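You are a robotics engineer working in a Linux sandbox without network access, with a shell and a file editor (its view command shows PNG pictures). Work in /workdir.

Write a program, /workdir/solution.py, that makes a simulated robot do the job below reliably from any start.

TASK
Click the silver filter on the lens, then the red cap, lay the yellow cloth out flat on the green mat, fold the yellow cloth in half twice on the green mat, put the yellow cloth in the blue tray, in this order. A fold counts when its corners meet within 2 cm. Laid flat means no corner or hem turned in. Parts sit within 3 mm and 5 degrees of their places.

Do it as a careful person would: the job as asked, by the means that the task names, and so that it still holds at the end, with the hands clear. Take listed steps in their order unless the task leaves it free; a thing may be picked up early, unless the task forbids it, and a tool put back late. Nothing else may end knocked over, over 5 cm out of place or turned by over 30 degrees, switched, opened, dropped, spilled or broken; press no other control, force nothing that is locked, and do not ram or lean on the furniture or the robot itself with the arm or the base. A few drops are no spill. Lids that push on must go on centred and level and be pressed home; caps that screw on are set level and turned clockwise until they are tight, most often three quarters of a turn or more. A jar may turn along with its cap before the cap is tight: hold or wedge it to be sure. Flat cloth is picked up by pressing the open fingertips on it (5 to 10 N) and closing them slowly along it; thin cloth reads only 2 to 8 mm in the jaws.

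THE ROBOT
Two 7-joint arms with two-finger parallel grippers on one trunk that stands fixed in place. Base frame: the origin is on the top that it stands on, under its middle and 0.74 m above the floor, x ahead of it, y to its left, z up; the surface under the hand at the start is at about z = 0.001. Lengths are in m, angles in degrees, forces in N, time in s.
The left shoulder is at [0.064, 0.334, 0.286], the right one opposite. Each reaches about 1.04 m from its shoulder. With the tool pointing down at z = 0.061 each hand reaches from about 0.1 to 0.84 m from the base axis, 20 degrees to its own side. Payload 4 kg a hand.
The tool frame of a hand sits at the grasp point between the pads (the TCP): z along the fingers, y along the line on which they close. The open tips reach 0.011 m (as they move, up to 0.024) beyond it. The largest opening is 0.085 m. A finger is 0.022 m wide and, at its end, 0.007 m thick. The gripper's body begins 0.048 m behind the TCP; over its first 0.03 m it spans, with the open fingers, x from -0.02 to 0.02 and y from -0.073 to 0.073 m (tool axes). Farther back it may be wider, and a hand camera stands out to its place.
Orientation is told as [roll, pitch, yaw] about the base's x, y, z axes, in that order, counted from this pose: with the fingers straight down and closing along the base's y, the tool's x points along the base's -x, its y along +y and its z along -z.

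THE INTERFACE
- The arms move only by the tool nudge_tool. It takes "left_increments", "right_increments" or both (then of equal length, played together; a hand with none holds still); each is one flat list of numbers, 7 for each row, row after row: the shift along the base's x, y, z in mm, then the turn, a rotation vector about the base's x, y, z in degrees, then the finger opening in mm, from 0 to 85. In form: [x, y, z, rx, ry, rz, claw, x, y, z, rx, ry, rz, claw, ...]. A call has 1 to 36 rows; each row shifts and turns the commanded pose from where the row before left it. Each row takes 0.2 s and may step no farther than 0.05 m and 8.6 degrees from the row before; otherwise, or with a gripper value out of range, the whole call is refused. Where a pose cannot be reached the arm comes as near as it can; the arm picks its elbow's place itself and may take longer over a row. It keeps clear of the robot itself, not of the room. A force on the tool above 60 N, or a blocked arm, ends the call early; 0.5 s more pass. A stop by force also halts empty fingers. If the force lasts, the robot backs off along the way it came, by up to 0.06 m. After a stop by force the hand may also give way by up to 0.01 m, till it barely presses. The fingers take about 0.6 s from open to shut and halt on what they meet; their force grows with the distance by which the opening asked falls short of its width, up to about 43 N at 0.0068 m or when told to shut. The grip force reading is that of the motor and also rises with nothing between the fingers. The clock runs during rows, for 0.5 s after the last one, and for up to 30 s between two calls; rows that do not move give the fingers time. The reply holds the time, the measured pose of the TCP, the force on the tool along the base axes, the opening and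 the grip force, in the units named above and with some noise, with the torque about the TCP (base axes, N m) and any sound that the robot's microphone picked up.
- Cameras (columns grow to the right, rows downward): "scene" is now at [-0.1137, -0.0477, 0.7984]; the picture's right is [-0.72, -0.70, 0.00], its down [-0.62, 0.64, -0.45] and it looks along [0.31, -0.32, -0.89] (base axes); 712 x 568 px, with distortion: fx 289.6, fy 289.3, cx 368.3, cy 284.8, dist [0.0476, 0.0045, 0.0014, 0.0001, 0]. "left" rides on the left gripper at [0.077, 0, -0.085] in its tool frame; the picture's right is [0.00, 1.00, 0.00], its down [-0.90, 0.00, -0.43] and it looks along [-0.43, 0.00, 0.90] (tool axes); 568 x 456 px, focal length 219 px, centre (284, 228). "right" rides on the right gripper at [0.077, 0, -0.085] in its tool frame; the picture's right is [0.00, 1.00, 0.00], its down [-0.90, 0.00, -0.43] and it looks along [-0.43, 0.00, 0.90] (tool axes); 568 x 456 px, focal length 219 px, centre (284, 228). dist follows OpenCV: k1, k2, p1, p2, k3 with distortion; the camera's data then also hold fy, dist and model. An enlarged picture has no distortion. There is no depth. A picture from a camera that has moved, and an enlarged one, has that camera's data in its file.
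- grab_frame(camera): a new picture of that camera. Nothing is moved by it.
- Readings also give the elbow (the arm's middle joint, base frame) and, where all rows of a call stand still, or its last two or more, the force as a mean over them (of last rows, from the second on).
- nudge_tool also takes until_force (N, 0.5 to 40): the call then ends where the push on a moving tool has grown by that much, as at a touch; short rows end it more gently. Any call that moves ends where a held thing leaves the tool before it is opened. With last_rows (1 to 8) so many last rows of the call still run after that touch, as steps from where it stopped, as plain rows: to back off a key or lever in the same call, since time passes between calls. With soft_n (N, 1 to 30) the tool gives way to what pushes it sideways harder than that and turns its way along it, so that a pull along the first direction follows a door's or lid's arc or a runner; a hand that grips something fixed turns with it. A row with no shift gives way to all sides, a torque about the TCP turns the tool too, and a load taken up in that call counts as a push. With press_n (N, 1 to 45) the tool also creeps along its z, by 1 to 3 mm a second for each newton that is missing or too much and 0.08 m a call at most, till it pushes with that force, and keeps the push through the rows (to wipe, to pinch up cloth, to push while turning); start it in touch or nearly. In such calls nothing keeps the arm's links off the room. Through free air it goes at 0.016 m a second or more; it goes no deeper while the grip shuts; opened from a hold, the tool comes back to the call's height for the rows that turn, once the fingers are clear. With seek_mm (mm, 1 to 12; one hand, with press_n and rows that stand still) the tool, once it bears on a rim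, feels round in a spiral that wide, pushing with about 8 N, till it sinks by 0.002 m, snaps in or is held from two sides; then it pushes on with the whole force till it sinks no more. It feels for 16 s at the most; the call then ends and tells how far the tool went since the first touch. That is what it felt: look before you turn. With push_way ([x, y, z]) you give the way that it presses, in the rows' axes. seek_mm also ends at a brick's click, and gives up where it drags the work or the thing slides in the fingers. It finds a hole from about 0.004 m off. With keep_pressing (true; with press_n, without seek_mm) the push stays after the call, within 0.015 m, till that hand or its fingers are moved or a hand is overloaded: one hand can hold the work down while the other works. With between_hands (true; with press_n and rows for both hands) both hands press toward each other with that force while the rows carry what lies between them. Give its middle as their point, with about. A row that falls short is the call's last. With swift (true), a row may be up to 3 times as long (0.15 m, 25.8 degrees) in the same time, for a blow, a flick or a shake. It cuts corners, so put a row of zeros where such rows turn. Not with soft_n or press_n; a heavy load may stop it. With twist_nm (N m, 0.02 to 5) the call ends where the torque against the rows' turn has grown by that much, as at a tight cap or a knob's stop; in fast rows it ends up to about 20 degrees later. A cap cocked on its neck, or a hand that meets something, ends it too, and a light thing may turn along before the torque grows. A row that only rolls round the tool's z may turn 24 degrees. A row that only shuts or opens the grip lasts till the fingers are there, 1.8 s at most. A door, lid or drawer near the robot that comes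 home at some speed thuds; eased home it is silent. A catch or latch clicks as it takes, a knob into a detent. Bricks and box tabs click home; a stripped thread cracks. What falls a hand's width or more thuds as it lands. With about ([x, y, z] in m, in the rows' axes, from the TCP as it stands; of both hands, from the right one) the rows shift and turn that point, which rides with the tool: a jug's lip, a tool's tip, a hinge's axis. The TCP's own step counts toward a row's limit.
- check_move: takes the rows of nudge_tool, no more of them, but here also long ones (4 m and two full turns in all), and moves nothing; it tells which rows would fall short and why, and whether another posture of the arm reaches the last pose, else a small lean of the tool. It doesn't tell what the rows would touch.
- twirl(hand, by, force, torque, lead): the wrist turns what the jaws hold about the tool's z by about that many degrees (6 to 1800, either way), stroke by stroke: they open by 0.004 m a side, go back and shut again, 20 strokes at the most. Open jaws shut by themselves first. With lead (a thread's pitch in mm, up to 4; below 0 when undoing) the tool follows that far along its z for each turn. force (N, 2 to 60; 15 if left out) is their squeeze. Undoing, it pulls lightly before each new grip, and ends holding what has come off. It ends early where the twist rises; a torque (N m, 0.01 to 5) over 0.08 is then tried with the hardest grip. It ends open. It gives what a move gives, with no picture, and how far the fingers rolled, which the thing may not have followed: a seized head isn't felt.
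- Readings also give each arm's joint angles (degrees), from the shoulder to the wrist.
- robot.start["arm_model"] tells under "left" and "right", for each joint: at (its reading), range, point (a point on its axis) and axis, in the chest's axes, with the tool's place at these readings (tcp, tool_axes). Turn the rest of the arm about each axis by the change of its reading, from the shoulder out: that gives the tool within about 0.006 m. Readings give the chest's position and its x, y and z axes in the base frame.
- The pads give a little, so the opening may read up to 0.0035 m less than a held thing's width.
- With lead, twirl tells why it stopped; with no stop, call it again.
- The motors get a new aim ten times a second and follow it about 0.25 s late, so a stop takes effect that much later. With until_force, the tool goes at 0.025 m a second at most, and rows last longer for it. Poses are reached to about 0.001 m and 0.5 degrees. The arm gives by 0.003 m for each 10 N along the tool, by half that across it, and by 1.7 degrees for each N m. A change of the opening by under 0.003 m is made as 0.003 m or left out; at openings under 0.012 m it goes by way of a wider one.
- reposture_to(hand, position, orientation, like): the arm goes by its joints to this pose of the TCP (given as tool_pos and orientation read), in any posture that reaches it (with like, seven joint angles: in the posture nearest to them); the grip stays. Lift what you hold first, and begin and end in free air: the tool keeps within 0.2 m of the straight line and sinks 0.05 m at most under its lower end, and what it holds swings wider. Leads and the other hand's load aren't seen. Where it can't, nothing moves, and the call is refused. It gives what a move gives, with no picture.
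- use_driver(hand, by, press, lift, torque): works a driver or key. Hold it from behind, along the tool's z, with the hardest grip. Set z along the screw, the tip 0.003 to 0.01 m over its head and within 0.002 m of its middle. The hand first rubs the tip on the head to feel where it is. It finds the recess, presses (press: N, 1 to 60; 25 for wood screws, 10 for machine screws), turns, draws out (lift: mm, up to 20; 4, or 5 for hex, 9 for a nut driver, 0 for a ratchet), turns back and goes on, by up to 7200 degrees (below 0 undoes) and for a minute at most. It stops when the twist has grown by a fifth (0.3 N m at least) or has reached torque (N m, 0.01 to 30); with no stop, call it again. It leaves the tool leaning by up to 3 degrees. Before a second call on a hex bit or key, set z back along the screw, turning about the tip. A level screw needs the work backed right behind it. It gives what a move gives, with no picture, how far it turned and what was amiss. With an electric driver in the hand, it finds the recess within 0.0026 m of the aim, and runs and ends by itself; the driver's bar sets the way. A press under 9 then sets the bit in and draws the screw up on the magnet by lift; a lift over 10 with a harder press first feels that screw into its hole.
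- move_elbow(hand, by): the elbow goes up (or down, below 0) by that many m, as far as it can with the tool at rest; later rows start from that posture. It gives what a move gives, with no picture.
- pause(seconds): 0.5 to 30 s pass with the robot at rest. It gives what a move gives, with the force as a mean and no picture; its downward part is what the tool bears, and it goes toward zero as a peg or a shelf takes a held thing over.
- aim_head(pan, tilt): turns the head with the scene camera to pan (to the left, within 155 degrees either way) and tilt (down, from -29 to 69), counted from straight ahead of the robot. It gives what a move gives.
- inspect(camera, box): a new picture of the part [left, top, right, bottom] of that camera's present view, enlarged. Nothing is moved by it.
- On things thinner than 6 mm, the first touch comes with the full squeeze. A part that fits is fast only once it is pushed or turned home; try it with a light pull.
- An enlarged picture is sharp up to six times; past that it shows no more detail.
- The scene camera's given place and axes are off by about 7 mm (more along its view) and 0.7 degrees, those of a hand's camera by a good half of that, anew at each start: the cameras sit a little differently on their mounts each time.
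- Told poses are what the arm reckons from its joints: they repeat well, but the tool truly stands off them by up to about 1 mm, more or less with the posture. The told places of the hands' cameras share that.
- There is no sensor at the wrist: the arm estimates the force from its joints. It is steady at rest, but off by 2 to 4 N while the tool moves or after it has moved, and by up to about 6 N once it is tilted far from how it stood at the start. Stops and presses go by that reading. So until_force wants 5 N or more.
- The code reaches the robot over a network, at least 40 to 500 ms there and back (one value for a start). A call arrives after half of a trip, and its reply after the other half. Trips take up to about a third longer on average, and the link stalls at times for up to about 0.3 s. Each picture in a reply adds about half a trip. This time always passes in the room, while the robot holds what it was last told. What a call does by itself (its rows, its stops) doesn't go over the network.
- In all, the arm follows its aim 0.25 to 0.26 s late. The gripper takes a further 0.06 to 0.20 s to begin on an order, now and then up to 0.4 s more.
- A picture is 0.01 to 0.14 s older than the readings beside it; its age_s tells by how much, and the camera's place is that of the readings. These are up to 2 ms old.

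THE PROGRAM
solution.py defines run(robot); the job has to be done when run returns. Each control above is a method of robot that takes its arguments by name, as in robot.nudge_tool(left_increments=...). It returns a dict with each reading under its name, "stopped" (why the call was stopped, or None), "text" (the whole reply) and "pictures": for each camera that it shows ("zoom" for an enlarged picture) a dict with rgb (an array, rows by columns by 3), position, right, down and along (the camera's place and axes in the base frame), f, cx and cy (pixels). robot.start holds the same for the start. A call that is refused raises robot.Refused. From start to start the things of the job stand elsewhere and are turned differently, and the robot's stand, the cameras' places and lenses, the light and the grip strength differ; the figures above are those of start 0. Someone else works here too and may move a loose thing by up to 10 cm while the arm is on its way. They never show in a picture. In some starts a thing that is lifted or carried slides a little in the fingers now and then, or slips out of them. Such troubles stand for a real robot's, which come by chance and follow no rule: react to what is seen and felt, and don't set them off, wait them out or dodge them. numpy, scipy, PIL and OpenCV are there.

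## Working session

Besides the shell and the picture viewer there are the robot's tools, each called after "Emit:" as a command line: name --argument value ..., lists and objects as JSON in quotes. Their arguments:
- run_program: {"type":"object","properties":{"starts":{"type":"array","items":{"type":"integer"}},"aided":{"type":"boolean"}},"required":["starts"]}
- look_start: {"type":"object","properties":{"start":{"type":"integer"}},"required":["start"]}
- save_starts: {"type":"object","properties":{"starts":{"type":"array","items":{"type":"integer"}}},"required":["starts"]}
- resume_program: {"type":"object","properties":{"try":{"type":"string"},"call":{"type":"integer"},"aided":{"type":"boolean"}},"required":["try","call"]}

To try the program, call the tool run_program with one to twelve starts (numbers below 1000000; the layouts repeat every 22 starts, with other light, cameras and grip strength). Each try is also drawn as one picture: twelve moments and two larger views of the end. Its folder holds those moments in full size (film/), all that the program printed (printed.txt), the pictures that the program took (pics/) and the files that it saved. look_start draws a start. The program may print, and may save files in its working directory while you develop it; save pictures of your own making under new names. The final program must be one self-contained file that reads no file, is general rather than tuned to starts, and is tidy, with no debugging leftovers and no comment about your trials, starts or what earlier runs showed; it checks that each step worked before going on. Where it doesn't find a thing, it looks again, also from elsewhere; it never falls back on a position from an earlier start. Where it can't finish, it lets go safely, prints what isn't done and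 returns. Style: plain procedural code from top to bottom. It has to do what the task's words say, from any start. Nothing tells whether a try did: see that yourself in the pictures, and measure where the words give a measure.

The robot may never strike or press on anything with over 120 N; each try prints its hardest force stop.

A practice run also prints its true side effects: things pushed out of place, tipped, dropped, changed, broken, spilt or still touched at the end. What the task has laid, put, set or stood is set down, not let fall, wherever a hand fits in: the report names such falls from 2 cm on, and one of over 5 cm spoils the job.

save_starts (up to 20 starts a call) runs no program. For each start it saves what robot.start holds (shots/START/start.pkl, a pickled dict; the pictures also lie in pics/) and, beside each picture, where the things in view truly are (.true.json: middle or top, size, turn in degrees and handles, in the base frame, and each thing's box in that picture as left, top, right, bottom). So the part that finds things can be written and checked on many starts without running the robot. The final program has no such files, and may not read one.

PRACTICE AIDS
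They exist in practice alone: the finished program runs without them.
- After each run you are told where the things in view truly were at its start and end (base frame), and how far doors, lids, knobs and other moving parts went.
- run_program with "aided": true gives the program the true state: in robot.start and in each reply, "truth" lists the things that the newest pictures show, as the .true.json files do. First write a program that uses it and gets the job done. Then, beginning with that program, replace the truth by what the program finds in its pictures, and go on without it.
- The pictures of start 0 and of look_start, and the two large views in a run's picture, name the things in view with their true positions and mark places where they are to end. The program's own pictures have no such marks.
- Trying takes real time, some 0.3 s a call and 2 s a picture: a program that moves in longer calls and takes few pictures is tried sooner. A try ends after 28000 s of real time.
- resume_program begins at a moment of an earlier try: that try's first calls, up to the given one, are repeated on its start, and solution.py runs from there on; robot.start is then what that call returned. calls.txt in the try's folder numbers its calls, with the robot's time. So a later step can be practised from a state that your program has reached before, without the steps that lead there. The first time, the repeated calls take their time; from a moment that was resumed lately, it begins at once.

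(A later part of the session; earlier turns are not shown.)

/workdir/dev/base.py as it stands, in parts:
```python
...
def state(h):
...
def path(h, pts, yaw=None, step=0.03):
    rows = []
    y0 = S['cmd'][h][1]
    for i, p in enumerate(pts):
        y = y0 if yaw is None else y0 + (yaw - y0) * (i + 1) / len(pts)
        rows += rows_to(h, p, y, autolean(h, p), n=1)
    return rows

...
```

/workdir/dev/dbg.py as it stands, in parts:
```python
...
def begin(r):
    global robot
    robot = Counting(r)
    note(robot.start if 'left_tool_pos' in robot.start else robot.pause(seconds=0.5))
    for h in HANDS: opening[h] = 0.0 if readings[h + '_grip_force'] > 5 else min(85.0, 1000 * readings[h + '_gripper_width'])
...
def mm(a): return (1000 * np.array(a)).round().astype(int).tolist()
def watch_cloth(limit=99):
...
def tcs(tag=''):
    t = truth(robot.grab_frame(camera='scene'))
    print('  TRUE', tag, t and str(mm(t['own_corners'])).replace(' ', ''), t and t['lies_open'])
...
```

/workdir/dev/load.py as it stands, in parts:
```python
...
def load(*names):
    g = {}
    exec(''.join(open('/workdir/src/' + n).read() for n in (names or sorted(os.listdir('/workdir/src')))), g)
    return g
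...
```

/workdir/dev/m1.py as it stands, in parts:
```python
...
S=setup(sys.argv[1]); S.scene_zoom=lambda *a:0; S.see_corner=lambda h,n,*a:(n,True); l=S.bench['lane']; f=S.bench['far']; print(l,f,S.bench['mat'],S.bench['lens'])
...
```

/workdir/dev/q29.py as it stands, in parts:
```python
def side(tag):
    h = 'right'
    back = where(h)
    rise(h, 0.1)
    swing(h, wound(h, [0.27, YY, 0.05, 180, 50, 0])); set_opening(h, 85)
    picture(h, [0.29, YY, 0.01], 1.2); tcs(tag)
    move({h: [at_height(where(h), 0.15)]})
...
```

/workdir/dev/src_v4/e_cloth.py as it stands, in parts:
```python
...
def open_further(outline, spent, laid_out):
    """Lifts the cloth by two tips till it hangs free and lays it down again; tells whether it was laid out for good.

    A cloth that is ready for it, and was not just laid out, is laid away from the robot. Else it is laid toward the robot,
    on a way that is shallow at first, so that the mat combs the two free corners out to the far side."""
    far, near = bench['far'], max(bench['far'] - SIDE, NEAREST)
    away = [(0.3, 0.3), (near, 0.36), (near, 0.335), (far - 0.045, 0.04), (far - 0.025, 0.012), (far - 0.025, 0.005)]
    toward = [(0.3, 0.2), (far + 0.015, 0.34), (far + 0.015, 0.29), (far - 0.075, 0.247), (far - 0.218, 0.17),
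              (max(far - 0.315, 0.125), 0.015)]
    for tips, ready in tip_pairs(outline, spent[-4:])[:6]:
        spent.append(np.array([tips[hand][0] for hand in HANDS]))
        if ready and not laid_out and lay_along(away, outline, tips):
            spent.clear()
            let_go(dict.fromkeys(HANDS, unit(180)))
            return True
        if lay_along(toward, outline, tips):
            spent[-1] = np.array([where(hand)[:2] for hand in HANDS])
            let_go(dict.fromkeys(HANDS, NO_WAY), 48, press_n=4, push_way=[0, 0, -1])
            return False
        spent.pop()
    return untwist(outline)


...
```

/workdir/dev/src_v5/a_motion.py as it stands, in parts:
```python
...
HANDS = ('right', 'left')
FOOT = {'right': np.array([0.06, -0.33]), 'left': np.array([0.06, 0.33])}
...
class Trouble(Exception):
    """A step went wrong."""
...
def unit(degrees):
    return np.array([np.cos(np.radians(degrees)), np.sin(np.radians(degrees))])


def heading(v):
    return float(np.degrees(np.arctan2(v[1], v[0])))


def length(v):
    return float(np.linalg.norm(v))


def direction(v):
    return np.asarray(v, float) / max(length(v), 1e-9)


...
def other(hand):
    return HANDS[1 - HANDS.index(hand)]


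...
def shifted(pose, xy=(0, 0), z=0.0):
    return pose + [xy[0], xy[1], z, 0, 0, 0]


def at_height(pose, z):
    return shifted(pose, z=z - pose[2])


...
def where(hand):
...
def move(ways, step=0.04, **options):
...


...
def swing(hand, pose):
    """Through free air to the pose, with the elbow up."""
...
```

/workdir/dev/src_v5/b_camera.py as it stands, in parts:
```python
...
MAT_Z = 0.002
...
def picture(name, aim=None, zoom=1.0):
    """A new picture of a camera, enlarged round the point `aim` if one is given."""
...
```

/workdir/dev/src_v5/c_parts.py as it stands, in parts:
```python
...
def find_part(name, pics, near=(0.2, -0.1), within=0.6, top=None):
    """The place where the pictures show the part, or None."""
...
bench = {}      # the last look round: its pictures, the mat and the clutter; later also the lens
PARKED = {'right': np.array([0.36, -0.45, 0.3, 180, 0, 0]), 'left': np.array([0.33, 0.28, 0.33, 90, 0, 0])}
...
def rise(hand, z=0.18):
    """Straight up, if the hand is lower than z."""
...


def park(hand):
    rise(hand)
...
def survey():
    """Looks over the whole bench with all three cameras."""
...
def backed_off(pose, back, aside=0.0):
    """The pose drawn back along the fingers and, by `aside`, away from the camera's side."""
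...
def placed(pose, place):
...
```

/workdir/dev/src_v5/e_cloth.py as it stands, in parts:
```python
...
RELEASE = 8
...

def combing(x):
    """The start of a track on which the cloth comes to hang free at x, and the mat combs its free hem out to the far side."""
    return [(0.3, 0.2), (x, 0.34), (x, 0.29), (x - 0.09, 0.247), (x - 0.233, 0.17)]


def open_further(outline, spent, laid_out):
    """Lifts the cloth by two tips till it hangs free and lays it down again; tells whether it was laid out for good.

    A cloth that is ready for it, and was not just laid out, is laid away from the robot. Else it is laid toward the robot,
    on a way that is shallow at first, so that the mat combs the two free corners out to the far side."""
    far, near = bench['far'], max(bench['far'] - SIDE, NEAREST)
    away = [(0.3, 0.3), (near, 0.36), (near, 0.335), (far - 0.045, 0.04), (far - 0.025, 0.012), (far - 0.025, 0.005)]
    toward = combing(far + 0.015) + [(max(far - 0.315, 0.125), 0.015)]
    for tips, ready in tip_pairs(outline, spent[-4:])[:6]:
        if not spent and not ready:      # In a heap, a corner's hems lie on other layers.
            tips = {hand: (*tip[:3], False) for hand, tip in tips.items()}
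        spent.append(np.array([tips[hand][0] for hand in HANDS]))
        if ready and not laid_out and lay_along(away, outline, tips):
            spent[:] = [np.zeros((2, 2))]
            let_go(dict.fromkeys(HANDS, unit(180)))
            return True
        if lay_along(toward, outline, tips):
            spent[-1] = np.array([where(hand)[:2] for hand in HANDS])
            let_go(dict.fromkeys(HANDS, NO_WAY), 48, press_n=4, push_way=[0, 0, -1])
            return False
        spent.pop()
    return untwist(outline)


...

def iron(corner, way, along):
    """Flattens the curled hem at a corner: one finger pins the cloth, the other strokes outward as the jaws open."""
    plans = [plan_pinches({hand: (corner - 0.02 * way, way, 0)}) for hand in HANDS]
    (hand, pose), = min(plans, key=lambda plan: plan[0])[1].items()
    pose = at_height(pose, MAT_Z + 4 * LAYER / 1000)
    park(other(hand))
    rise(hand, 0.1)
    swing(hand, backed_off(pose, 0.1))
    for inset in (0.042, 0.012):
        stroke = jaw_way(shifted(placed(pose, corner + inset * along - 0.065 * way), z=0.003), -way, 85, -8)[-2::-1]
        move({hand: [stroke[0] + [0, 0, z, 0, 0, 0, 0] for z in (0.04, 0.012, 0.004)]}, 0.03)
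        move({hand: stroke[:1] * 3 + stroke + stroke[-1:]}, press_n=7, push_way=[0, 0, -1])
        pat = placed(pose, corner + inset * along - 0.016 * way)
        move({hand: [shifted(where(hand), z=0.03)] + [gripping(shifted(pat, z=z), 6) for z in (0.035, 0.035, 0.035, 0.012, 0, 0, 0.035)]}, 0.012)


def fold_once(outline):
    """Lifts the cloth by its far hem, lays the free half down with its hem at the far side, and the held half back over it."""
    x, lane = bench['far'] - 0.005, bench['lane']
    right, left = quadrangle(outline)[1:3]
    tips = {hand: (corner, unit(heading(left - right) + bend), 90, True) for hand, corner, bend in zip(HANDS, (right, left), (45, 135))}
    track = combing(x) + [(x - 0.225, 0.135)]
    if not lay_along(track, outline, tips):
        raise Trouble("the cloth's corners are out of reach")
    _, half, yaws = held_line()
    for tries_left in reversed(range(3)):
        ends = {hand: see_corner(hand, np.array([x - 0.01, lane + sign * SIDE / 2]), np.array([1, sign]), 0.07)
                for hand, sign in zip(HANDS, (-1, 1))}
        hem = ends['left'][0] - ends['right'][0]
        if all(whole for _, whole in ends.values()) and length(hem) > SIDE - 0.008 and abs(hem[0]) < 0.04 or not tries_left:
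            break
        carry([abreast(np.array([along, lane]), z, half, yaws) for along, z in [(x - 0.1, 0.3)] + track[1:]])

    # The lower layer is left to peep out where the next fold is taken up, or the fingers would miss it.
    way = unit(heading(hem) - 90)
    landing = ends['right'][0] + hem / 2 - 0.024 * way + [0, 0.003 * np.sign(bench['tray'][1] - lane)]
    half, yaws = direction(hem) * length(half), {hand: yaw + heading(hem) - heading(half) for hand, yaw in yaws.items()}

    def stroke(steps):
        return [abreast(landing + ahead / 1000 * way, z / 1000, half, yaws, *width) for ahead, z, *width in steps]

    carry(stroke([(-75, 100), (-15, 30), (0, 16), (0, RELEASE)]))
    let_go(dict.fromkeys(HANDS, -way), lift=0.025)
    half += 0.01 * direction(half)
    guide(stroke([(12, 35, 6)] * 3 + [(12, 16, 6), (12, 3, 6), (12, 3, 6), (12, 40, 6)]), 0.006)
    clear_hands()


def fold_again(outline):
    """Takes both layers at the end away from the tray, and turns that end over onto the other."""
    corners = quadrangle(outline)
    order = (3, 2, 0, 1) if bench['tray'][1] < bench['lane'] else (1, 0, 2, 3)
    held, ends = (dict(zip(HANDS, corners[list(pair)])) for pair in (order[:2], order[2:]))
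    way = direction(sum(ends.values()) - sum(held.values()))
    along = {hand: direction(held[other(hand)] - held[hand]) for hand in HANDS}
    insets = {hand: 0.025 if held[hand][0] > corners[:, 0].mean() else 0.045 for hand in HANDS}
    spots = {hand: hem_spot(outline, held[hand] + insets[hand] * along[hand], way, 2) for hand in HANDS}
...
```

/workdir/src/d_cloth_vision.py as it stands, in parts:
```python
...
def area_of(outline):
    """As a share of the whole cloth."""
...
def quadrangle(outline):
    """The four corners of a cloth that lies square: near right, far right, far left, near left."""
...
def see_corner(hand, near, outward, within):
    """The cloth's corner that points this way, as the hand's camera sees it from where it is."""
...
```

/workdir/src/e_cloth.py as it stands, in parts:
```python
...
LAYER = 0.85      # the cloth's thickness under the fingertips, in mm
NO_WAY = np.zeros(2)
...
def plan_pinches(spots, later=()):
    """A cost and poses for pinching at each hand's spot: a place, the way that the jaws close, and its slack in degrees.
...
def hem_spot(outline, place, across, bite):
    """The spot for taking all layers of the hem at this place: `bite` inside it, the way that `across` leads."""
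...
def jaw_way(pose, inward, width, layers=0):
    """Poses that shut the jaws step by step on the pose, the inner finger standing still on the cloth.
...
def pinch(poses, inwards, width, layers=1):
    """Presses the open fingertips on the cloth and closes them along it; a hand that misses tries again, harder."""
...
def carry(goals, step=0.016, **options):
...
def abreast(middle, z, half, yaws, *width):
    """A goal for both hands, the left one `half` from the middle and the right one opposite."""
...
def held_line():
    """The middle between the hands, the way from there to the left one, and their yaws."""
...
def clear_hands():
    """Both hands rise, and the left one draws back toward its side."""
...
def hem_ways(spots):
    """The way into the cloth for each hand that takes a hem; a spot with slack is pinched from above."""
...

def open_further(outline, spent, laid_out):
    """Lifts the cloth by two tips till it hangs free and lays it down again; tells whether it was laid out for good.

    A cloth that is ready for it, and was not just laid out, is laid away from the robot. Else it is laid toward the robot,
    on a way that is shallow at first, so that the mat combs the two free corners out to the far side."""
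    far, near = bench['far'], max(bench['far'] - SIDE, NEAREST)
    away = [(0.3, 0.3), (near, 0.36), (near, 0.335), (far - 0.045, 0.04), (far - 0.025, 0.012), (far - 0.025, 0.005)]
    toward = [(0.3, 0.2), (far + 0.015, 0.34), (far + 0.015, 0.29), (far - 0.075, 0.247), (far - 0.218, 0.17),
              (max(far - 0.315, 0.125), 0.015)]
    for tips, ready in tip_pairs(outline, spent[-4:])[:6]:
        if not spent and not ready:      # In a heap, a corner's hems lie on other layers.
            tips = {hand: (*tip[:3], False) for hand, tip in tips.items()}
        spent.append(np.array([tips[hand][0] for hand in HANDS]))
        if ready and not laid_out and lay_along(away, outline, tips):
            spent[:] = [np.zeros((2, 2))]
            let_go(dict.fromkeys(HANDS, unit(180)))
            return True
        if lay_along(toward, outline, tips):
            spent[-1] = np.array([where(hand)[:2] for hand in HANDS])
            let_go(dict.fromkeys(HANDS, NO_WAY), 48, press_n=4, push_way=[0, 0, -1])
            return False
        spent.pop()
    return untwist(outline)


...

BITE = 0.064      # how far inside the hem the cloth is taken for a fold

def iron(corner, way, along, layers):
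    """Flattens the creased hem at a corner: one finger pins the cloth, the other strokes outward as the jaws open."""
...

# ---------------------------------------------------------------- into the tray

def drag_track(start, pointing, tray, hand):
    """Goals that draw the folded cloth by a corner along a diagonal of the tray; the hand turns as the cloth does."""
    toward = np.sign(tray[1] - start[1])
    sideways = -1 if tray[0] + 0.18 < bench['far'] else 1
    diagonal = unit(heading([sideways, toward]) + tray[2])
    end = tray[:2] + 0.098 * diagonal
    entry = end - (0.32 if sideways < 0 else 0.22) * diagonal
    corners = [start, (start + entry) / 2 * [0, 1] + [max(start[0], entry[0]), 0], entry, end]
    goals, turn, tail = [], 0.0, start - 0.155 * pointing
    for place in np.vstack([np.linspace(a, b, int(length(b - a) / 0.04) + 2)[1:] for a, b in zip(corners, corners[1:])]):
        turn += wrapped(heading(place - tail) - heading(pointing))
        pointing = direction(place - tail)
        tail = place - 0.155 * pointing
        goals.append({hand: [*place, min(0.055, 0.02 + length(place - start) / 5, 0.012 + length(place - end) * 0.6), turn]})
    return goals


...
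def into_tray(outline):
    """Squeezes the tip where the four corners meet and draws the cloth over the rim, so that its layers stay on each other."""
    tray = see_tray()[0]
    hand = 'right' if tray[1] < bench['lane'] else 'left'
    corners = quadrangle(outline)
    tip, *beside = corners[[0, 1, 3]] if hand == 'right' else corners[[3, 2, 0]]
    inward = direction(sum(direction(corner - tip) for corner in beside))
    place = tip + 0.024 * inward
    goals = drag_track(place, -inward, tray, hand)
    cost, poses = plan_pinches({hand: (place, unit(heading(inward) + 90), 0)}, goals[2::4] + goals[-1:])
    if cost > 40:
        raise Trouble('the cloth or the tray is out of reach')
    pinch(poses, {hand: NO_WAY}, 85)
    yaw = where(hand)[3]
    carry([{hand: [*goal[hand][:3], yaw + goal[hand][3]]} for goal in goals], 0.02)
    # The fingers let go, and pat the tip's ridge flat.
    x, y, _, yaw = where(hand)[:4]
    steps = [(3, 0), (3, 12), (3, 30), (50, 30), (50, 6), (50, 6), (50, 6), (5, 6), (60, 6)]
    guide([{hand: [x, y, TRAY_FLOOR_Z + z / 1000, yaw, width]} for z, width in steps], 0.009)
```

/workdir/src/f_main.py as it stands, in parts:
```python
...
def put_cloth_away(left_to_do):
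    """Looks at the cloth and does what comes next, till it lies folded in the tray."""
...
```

View /workdir/runs/108_start21/film.png

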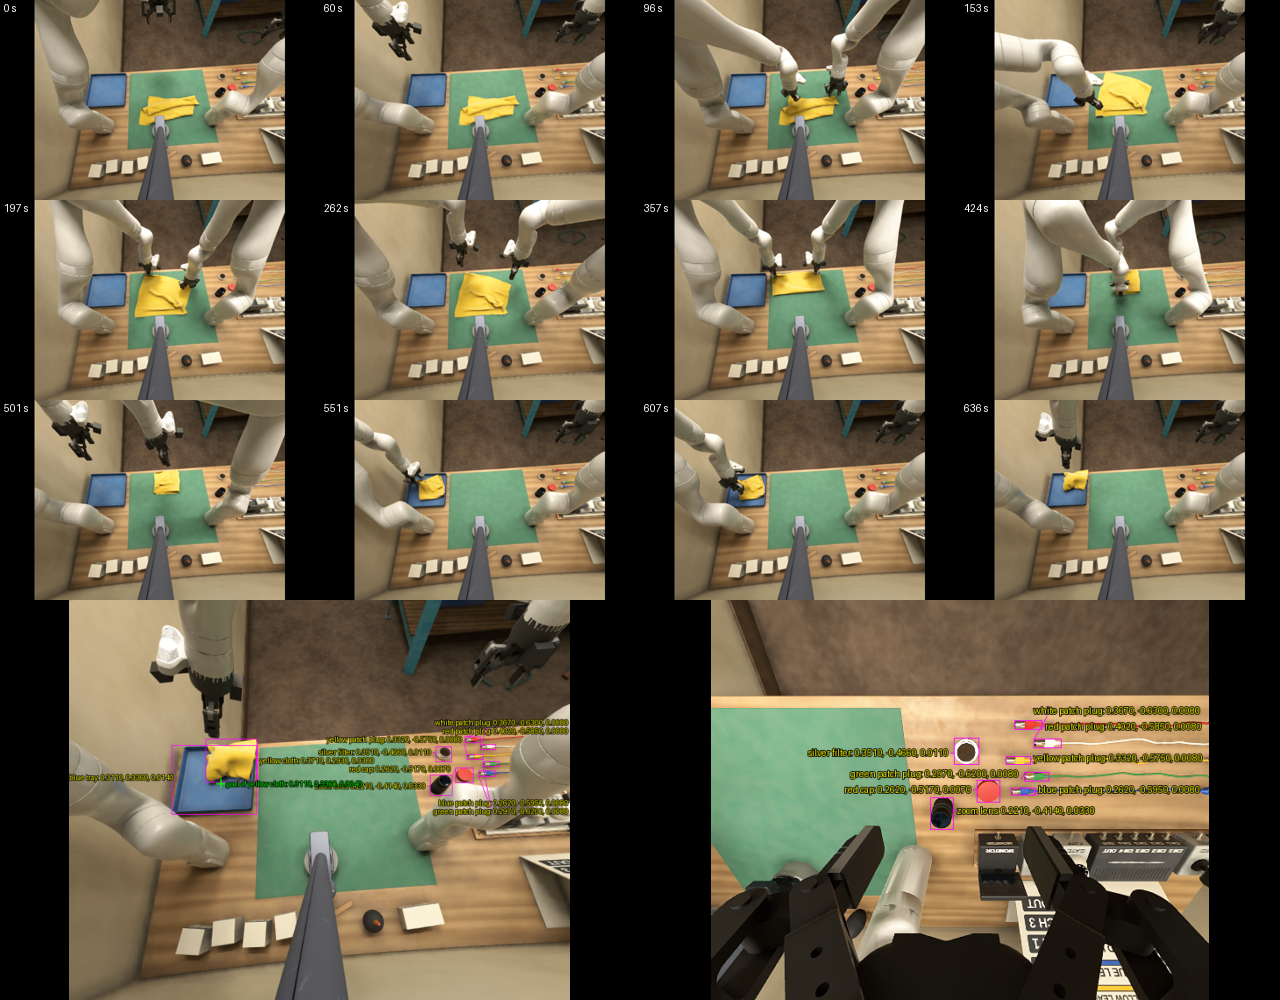

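```bash
cd /workdir; cp src/e_cloth.py dev/e_flip64.py; cp dev/src_v5/{d_cloth_vision,f_main}.py src/; python3 - <<'EOF'
old=open('/workdir/dev/src_v5/e_cloth.py').read()
p='/workdir/src/e_cloth.py'; s=open(p).read()
once=old[old.index('def fold_once('):old.index('def fold_again(')]
once=once.replace("    # The lower layer is left to peep out where the next fold is taken up, or the fingers would miss it.\n","")
once=once.replace(" + [0, 0.003 * np.sign(bench['tray'][1] - lane)]","").replace(", (0, 16), (0, RELEASE)]",", (0, 16)]")
s=s.replace("def open_further(",old[old.index('def combing('):old.index('def open_further(')]+"def open_further(")
s=s.replace("""    toward = [(0.3, 0.2), (far + 0.015, 0.34), (far + 0.015, 0.29), (far - 0.075, 0.247), (far - 0.218, 0.17),
              (max(far - 0.315, 0.125), 0.015)]
""","    toward = combing(far + 0.015) + [(max(far - 0.315, 0.125), 0.015)]\n")
s=s.replace("def open_further(outline, spent, laid_out):","def open_further(outline, spent, laid_out, from_above):")
s=s.replace("        if not spent and not ready:      # In a heap, a corner's hems lie on other layers.\n","        if from_above and not ready:\n")
s=s.replace("spent[:] = [np.zeros((2, 2))]","spent.clear()")
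a=s.index("BITE = 0.064"); b=s.index("# ---------------------------------------------------------------- into the tray")
s=s[:a]+once+'''def iron(corner, way, along):
    """Flattens the creased hem at a corner: one finger pins the cloth, the other strokes outward as the jaws open."""
    plans = [plan_pinches({hand: (corner - 0.02 * way, way, 0)}) for hand in HANDS]
    (hand, pose), = min(plans, key=lambda plan: plan[0])[1].items()
    pose = at_height(pose, MAT_Z + 4 * LAYER / 1000)
    park(other(hand))
    rise(hand, 0.1)
    swing(hand, backed_off(pose, 0.1))
    for inset in (0.042, 0.012):
        stroke = jaw_way(shifted(placed(pose, corner + inset * along - 0.085 * way), z=0.003), -way, 85, -4)[-2::-1]
        move({hand: [stroke[0] + [0, 0, z, 0, 0, 0, 0] for z in (0.04, 0.04, 0.04, 0.012, 0.004)]}, 0.03)
        move({hand: stroke[:1] * 3 + stroke + stroke[-1:]}, press_n=7, push_way=[0, 0, -1])
        rise(hand, 0.045)


def fold_again(outline):
    """Takes both layers at the end away from the tray, and turns that end over onto the other."""
    corners = quadrangle(outline)
    order = (3, 2, 0, 1) if bench['tray'][1] < bench['lane'] else (1, 0, 2, 3)
    held, ends = (dict(zip(HANDS, corners[list(pair)])) for pair in (order[:2], order[2:]))
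    way = direction(sum(ends.values()) - sum(held.values()))
    along = {hand: direction(held[other(hand)] - held[hand]) for hand in HANDS}
    insets = {hand: 0.025 if held[hand][0] > corners[:, 0].mean() else 0.045 for hand in HANDS}
    spots = {hand: hem_spot(outline, held[hand] + insets[hand] * along[hand], way, 0.064) for hand in HANDS}
    cost, poses = plan_pinches(spots, [{hand: [*(spots[hand][0] + 0.1 * way), 0.012, 0] for hand in HANDS}])
    if cost > 40:
        raise Trouble("the cloth's corners are out of reach")
    pinch(poses, hem_ways(spots), 72, 2)

    def targets(expected, within):
        return {hand: see_corner(hand, expected[hand], way - along[hand], within)[0] for hand in HANDS}

    def between(ends):
        return sum(ends[hand] + insets[hand] * along[hand] for hand in HANDS) / 2

    # Lifted straight up, the cloth draws its other end along, into easy reach.
    middle, half, yaws = held_line()
    carry([abreast(middle - 0.045 * way, 0.22, half, yaws)], 0.02)
    ends = targets({hand: held[hand] + 0.18 * way for hand in HANDS}, 0.06)
    for steps, within in (([(0.19, 0.11)], 0.04), ([(0.14, 0.09), (0.09, 0.045)], 0.025)):
        carry([abreast(between(ends) - behind * way, z, half, yaws) for behind, z in steps])
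        ends = targets(ends, within)
        half = direction(ends['left'] - ends['right']) * length(half)
    way = direction(way - (way @ direction(half)) * direction(half))
    landing = between(ends) - 0.056 * way

    def stroke(steps):
        return [abreast(landing + ahead / 1000 * way, MAT_Z + 0.004 + z / 1000, half, yaws, *width) for ahead, z, *width in steps]

    carry(stroke([(0, 7)]))
    # The rear finger tips the standing hem over.
    guide(stroke([(4, 7, 12), (14, 16, 24), (30, 30, 30), (50, 42, 30), (55, 70, 30)]), 0.009)
    clear_hands()
    for hand, sign in zip(HANDS, (1, -1)):
        iron(ends[hand], way, sign * direction(half))


'''+s[b:]
s=s.replace('''    entry = end - (0.32 if sideways < 0 else 0.22) * diagonal
    corners = [start, (start + entry) / 2 * [0, 1] + [max(start[0], entry[0]), 0], entry, end]
''','''    entry = end - np.clip((0.39 - end[0]) / 0.707, 0.24, 0.32) * diagonal if sideways < 0 else end - 0.22 * diagonal
    corners = [start, entry - [0, 0.08 * toward], entry, end]
''')
s=s.replace('''    hand = 'right' if tray[1] < bench['lane'] else 'left'
    corners = quadrangle(outline)
    tip, *beside = corners[[0, 1, 3]] if hand == 'right' else corners[[3, 2, 0]]
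''','''    hand = min(HANDS, key=lambda hand: abs(length(tray[:2] - FOOT[hand]) - 0.55))
    tip, *beside = quadrangle(outline)[[1, 0, 2] if tray[1] < bench['lane'] else [2, 1, 3]]
''')
s=s.replace('''    pinch(poses, {hand: NO_WAY}, 85)
''','''    pinch(poses, {hand: NO_WAY}, 85)
    if length(where(other(hand))[:2] - tray[:2]) < 0.3:
        swing(other(hand), PARKED[other(hand)] + [0.29, 0, 0.12, 0, 30, 0])
''')
open(p,'w').write(s)
p='/workdir/src/f_main.py'; s=open(p).read()
s=s.replace("open_further(outline, spent, laid_out)","open_further(outline, spent, laid_out, round_ % 3 == 0)")
open(p,'w').write(s)
EOF
cat > dev/q38.py <<'EOF'
import builtins, sys
def print(*a, **k):
    with open('log.txt', 'a') as f: builtins.print(*a, **k, file=f)
_guide = guide
def guide(goals, *a, **k):
    f = sys._getframe(1); n = f.f_code.co_name; L = f.f_locals
    if n == 'fold_again':
        tcs('landed'); [picture(h, where(h)[:3], 2) for h in HANDS]
        print('  HANDS', str([mm(where(h)[:2]) for h in HANDS] + [mm(L['ends'][h]) for h in HANDS] + [mm(L['way'])]).replace(' ', ''))
    if n == 'fold_once': tcs('released')
    if n == 'into_tray': tcs('down')
    r = _guide(goals, *a, **k)
    if n == 'fold_again': tcs('released'); [picture(h, [*L['ends'][h], 0], 2) for h in HANDS]
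    return r
_let_go = let_go
def let_go(inw, *a, **k):
    f = sys._getframe(2); L = f.f_locals
    if f.f_code.co_name == 'fold_once':
        tcs('landed'); [picture(h, where(h)[:3], 2) for h in HANDS]
        print('  HANDS', str([mm(where(h)[:2]) for h in HANDS] + [mm(L['ends'][h][0]) for h in HANDS] + [mm(L['way'])]).replace(' ', ''))
    _let_go(inw, *a, **k)
def run(r):
    begin(r); watch_cloth(LIMIT)
    _l = lies_in_tray
    def l(): print('  1 lies_in_tray', _l()); return True
    globals()['lies_in_tray'] = l
    _f = lies_folded
    def lf(o, n):
        ok = _f(o, n)
        if n == 2 and not ok and area_of(o) < 0.35: print('  rejected'); return True
        return ok
    globals()['lies_folded'] = lf
    try:
        survey(); bench['lens'] = find_part('lens', bench['pics'])
        put_cloth_away([])
    except KeyError: print('LIMIT')
    tcs('end')
EOF
cat dev/m1.py | head -70; dev/mk.sh; python3 - <<'EOF'
import sys,pickle; sys.path.insert(0,'/workdir')
import numpy as np, solution as S
for r in ('108_start21','108_start6','108_start10','108_start2','108_start11','108_start16'):
    b,m=pickle.load(open('/workdir/runs/%s/state.pkl'%r,'rb')); S.bench.update(b)
    tray=b['tray']; s=np.sign(tray[1]-b['lane'])
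    hand=min(S.HANDS,key=lambda h:abs(S.length(tray[:2]-S.FOOT[h])-0.55))
    tip=np.array([b['far']+0.004,b['lane']+0.005*s]); inward=S.direction([-1,-s]); place=tip+0.024*inward
    g=S.drag_track(place,-inward,tray,hand)
    cost,poses=S.plan_pinches({hand:(place,S.unit(S.heading(inward)+90),0)},g[2::4]+g[-1:])
    print(r,hand,np.round(tray,3),round(cost,1),np.round(poses[hand],2),[tuple(int(v) for v in (1000*x[hand][0],1000*x[hand][1],x[hand][3])) for x in g[::2]+g[-1:]])
EOF
```

```text
import sys; sys.path.insert(0,'/workdir/dev')
from mock import *
S=setup(sys.argv[1]); S.scene_zoom=lambda *a:0; S.see_corner=lambda h,n,*a:(n,True); l=S.bench['lane']; f=S.bench['far']; print(l,f,S.bench['mat'],S.bench['lens'])
S.see_tray=lambda:(S.bench['tray'],0)
S.fold_once(box(f-0.352,f,l-0.176,l+0.176)); print()
f=f-0.015
S.fold_again(box(f-0.17,f+0.006,l-0.176,l+0.176)); print()
S.into_tray(box(f-0.17,f+0.006,l-0.04,l+0.136) if l<-0.2 else box(f-0.17,f+0.006,l-0.136,l+0.04))
108_start21 right [ 0.306  0.344 -1.637  0.241  0.242] 0.5 [ 4.10e-01 -2.00e-02  0.00e+00  2.25e+02 -0.00e+00 -0.00e+00] [(383, 10, 14), (327, 67, 38), (272, 123, 56), (217, 179, 68), (217, 233, 61), (243, 284, 48), (297, 335, 32), (350, 385, 20), (377, 410, 16)]
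108_start6 right [ 0.103 -0.83  -0.725  0.246  0.257] 0.1 [  0.45  -0.35   0.   315.     0.    -0.  ] [(430, -384, -13), (382, -444, -36), (334, -504, -52), (286, -565, -63), (262, -635, -62), (236, -700, -64), (185, -749, -73), (134, -799, -79), (83, -849, -83), (33, -898, -85), (33, -898, -85)]
108_start10 right [ 0.14  -0.761  0.895  0.245  0.265] 0.1 [  0.46  -0.32   0.   135.    -0.     0.  ] [(432, -347, -13), (386, -405, -35), (340, -463, -51), (294, -521, -62), (294, -601, -55), (239, -659, -67), (183, -716, -75), (127, -774, -80), (71, -831, -83), (71, -831, -83)]
108_start2 right [ 0.194 -0.826  3.366  0.245  0.256] 0.1 [  0.45  -0.37   0.   315.     0.    -0.  ] [(435, -405, -12), (397, -474, -33), (360, -544, -47), (341, -619, -51), (317, -686, -56), (270, -739, -66), (223, -792, -73), (176, -845, -77), (129, -898, -80), (129, -898, -80)]
108_start11 right [ 0.161 -0.829  0.     0.244  0.258] 0.2 [  0.46  -0.38   0.   315.     0.    -0.  ] [(436, -409, -12), (396, -470, -32), (357, -531, -47), (318, -592, -57), (318, -672, -53), (268, -722, -65), (217, -772, -73), (167, -823, -79), (117, -873, -82), (92, -898, -84)]
108_start16 right [ 0.138 -0.817  2.793  0.247  0.271] 0.1 [  0.46  -0.36   0.   135.    -0.     0.  ] [(431, -388, -13), (383, -450, -36), (334, -511, -52), (286, -572, -63), (286, -652, -56), (238, -705, -66), (191, -757, -73), (143, -810, -78), (95, -863, -81), (71, -889, -82)]
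```

```bash
cd /workdir; python3 - <<'EOF'
p='/workdir/src/e_cloth.py'; s=open(p).read()
a=s.index("    toward = np.sign(tray[1] - start[1])"); b=s.index("    goals, turn, tail = ")
s=s[:a]+'''    toward = np.sign(tray[1] - start[1])
    if tray[0] + 0.18 < bench['far']:
        way = [(0.13, -0.13), (-0.069, 0.069)]
    else:      # No room beyond the tray: the cloth comes in from the near side.
        way = [(-0.1, -0.16), (-0.1, -0.05), (0.056, 0.078)]
    corners = [start] + [tray[:2] + x * unit(tray[2]) + toward * y * unit(tray[2] + 90) for x, y in way]
    end = corners[-1]
'''+s[b:]
open(p,'w').write(s)
EOF
dev/mk.sh; python3 dev/m1.py 108_start21 2>&1 | tail -22 | cut -c1-220; dev/mk.sh q38 "" "LIMIT=8"
```

```text
   mock [[390, -2, 76, 180, -9, 0, 30], [284, -2, 76, 0, 9, 0, 30]] strain 0.1
   mock [[390, -2, 180, 180, -1, 1, 30], [284, 100, 180, 0, 1, -1, 30]] strain 0.0
   mock [[373, -80, 13, 180, 0, 10, 12], [330, 280, 330, 90, 0, 0, 30]] strain 0.0
   mock [[373, -44, -5, 180, 0, 2, 85], [330, 280, 330, 90, 0, 0, 30]] strain 0.0
   mock [[373, -44, 45, 180, 0, 2, 85], [330, 280, 330, 90, 0, 0, 30]] strain 0.0
   mock [[403, -80, 13, 180, 0, 10, 12], [330, 280, 330, 90, 0, 0, 30]] strain 0.0
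   mock [[403, -44, -5, 180, 0, 2, 85], [330, 280, 330, 90, 0, 0, 30]] strain 0.0
   mock [[403, -44, 45, 180, 0, 2, 85], [330, 280, 330, 90, 0, 0, 30]] strain 0.0
   mock [[403, -44, 100, 180, 0, 2, 85], [330, 280, 330, 90, 0, 0, 30]] strain 0.0
   mock [[281, -80, 13, 180, 0, 10, 12], [330, 280, 330, 90, 0, 0, 30]] strain 0.0
   mock [[281, -44, -5, 180, 0, 2, 85], [330, 280, 330, 90, 0, 0, 30]] strain 0.0
   mock [[281, -44, 45, 180, 0, 2, 85], [330, 280, 330, 90, 0, 0, 30]] strain 0.0
   mock [[251, -80, 13, 180, 0, 10, 12], [330, 280, 330, 90, 0, 0, 30]] strain 0.0
   mock [[251, -44, -5, 180, 0, 2, 85], [330, 280, 330, 90, 0, 0, 30]] strain 0.0
   mock [[251, -44, 45, 180, 0, 2, 85], [330, 280, 330, 90, 0, 0, 30]] strain 0.0

   mock [[251, -44, 180, 180, 0, 2, 85], [330, 280, 330, 90, 0, 0, 30]] strain 0.0
   mock [[398, 18, 72, 225, 0, 0, 48], [330, 280, 330, 90, 0, 0, 30]] strain 0.0
   mock [[398, 18, -8, 225, 0, 0, 85], [330, 280, 330, 90, 0, 0, 30]] strain 0.0
   mock [[398, 18, 5, 225, 0, 0, 0], [330, 280, 330, 90, 0, 0, 30]] strain 0.0
   mock [[364, 420, 12, 238, 6, 17, 0], [620, 280, 450, 90, 30, 0, 30]] strain 0.0
   mock [[364, 420, 64, 237, 6, 18, 6], [620, 280, 450, 90, 30, 0, 30]] strain 0.0
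```

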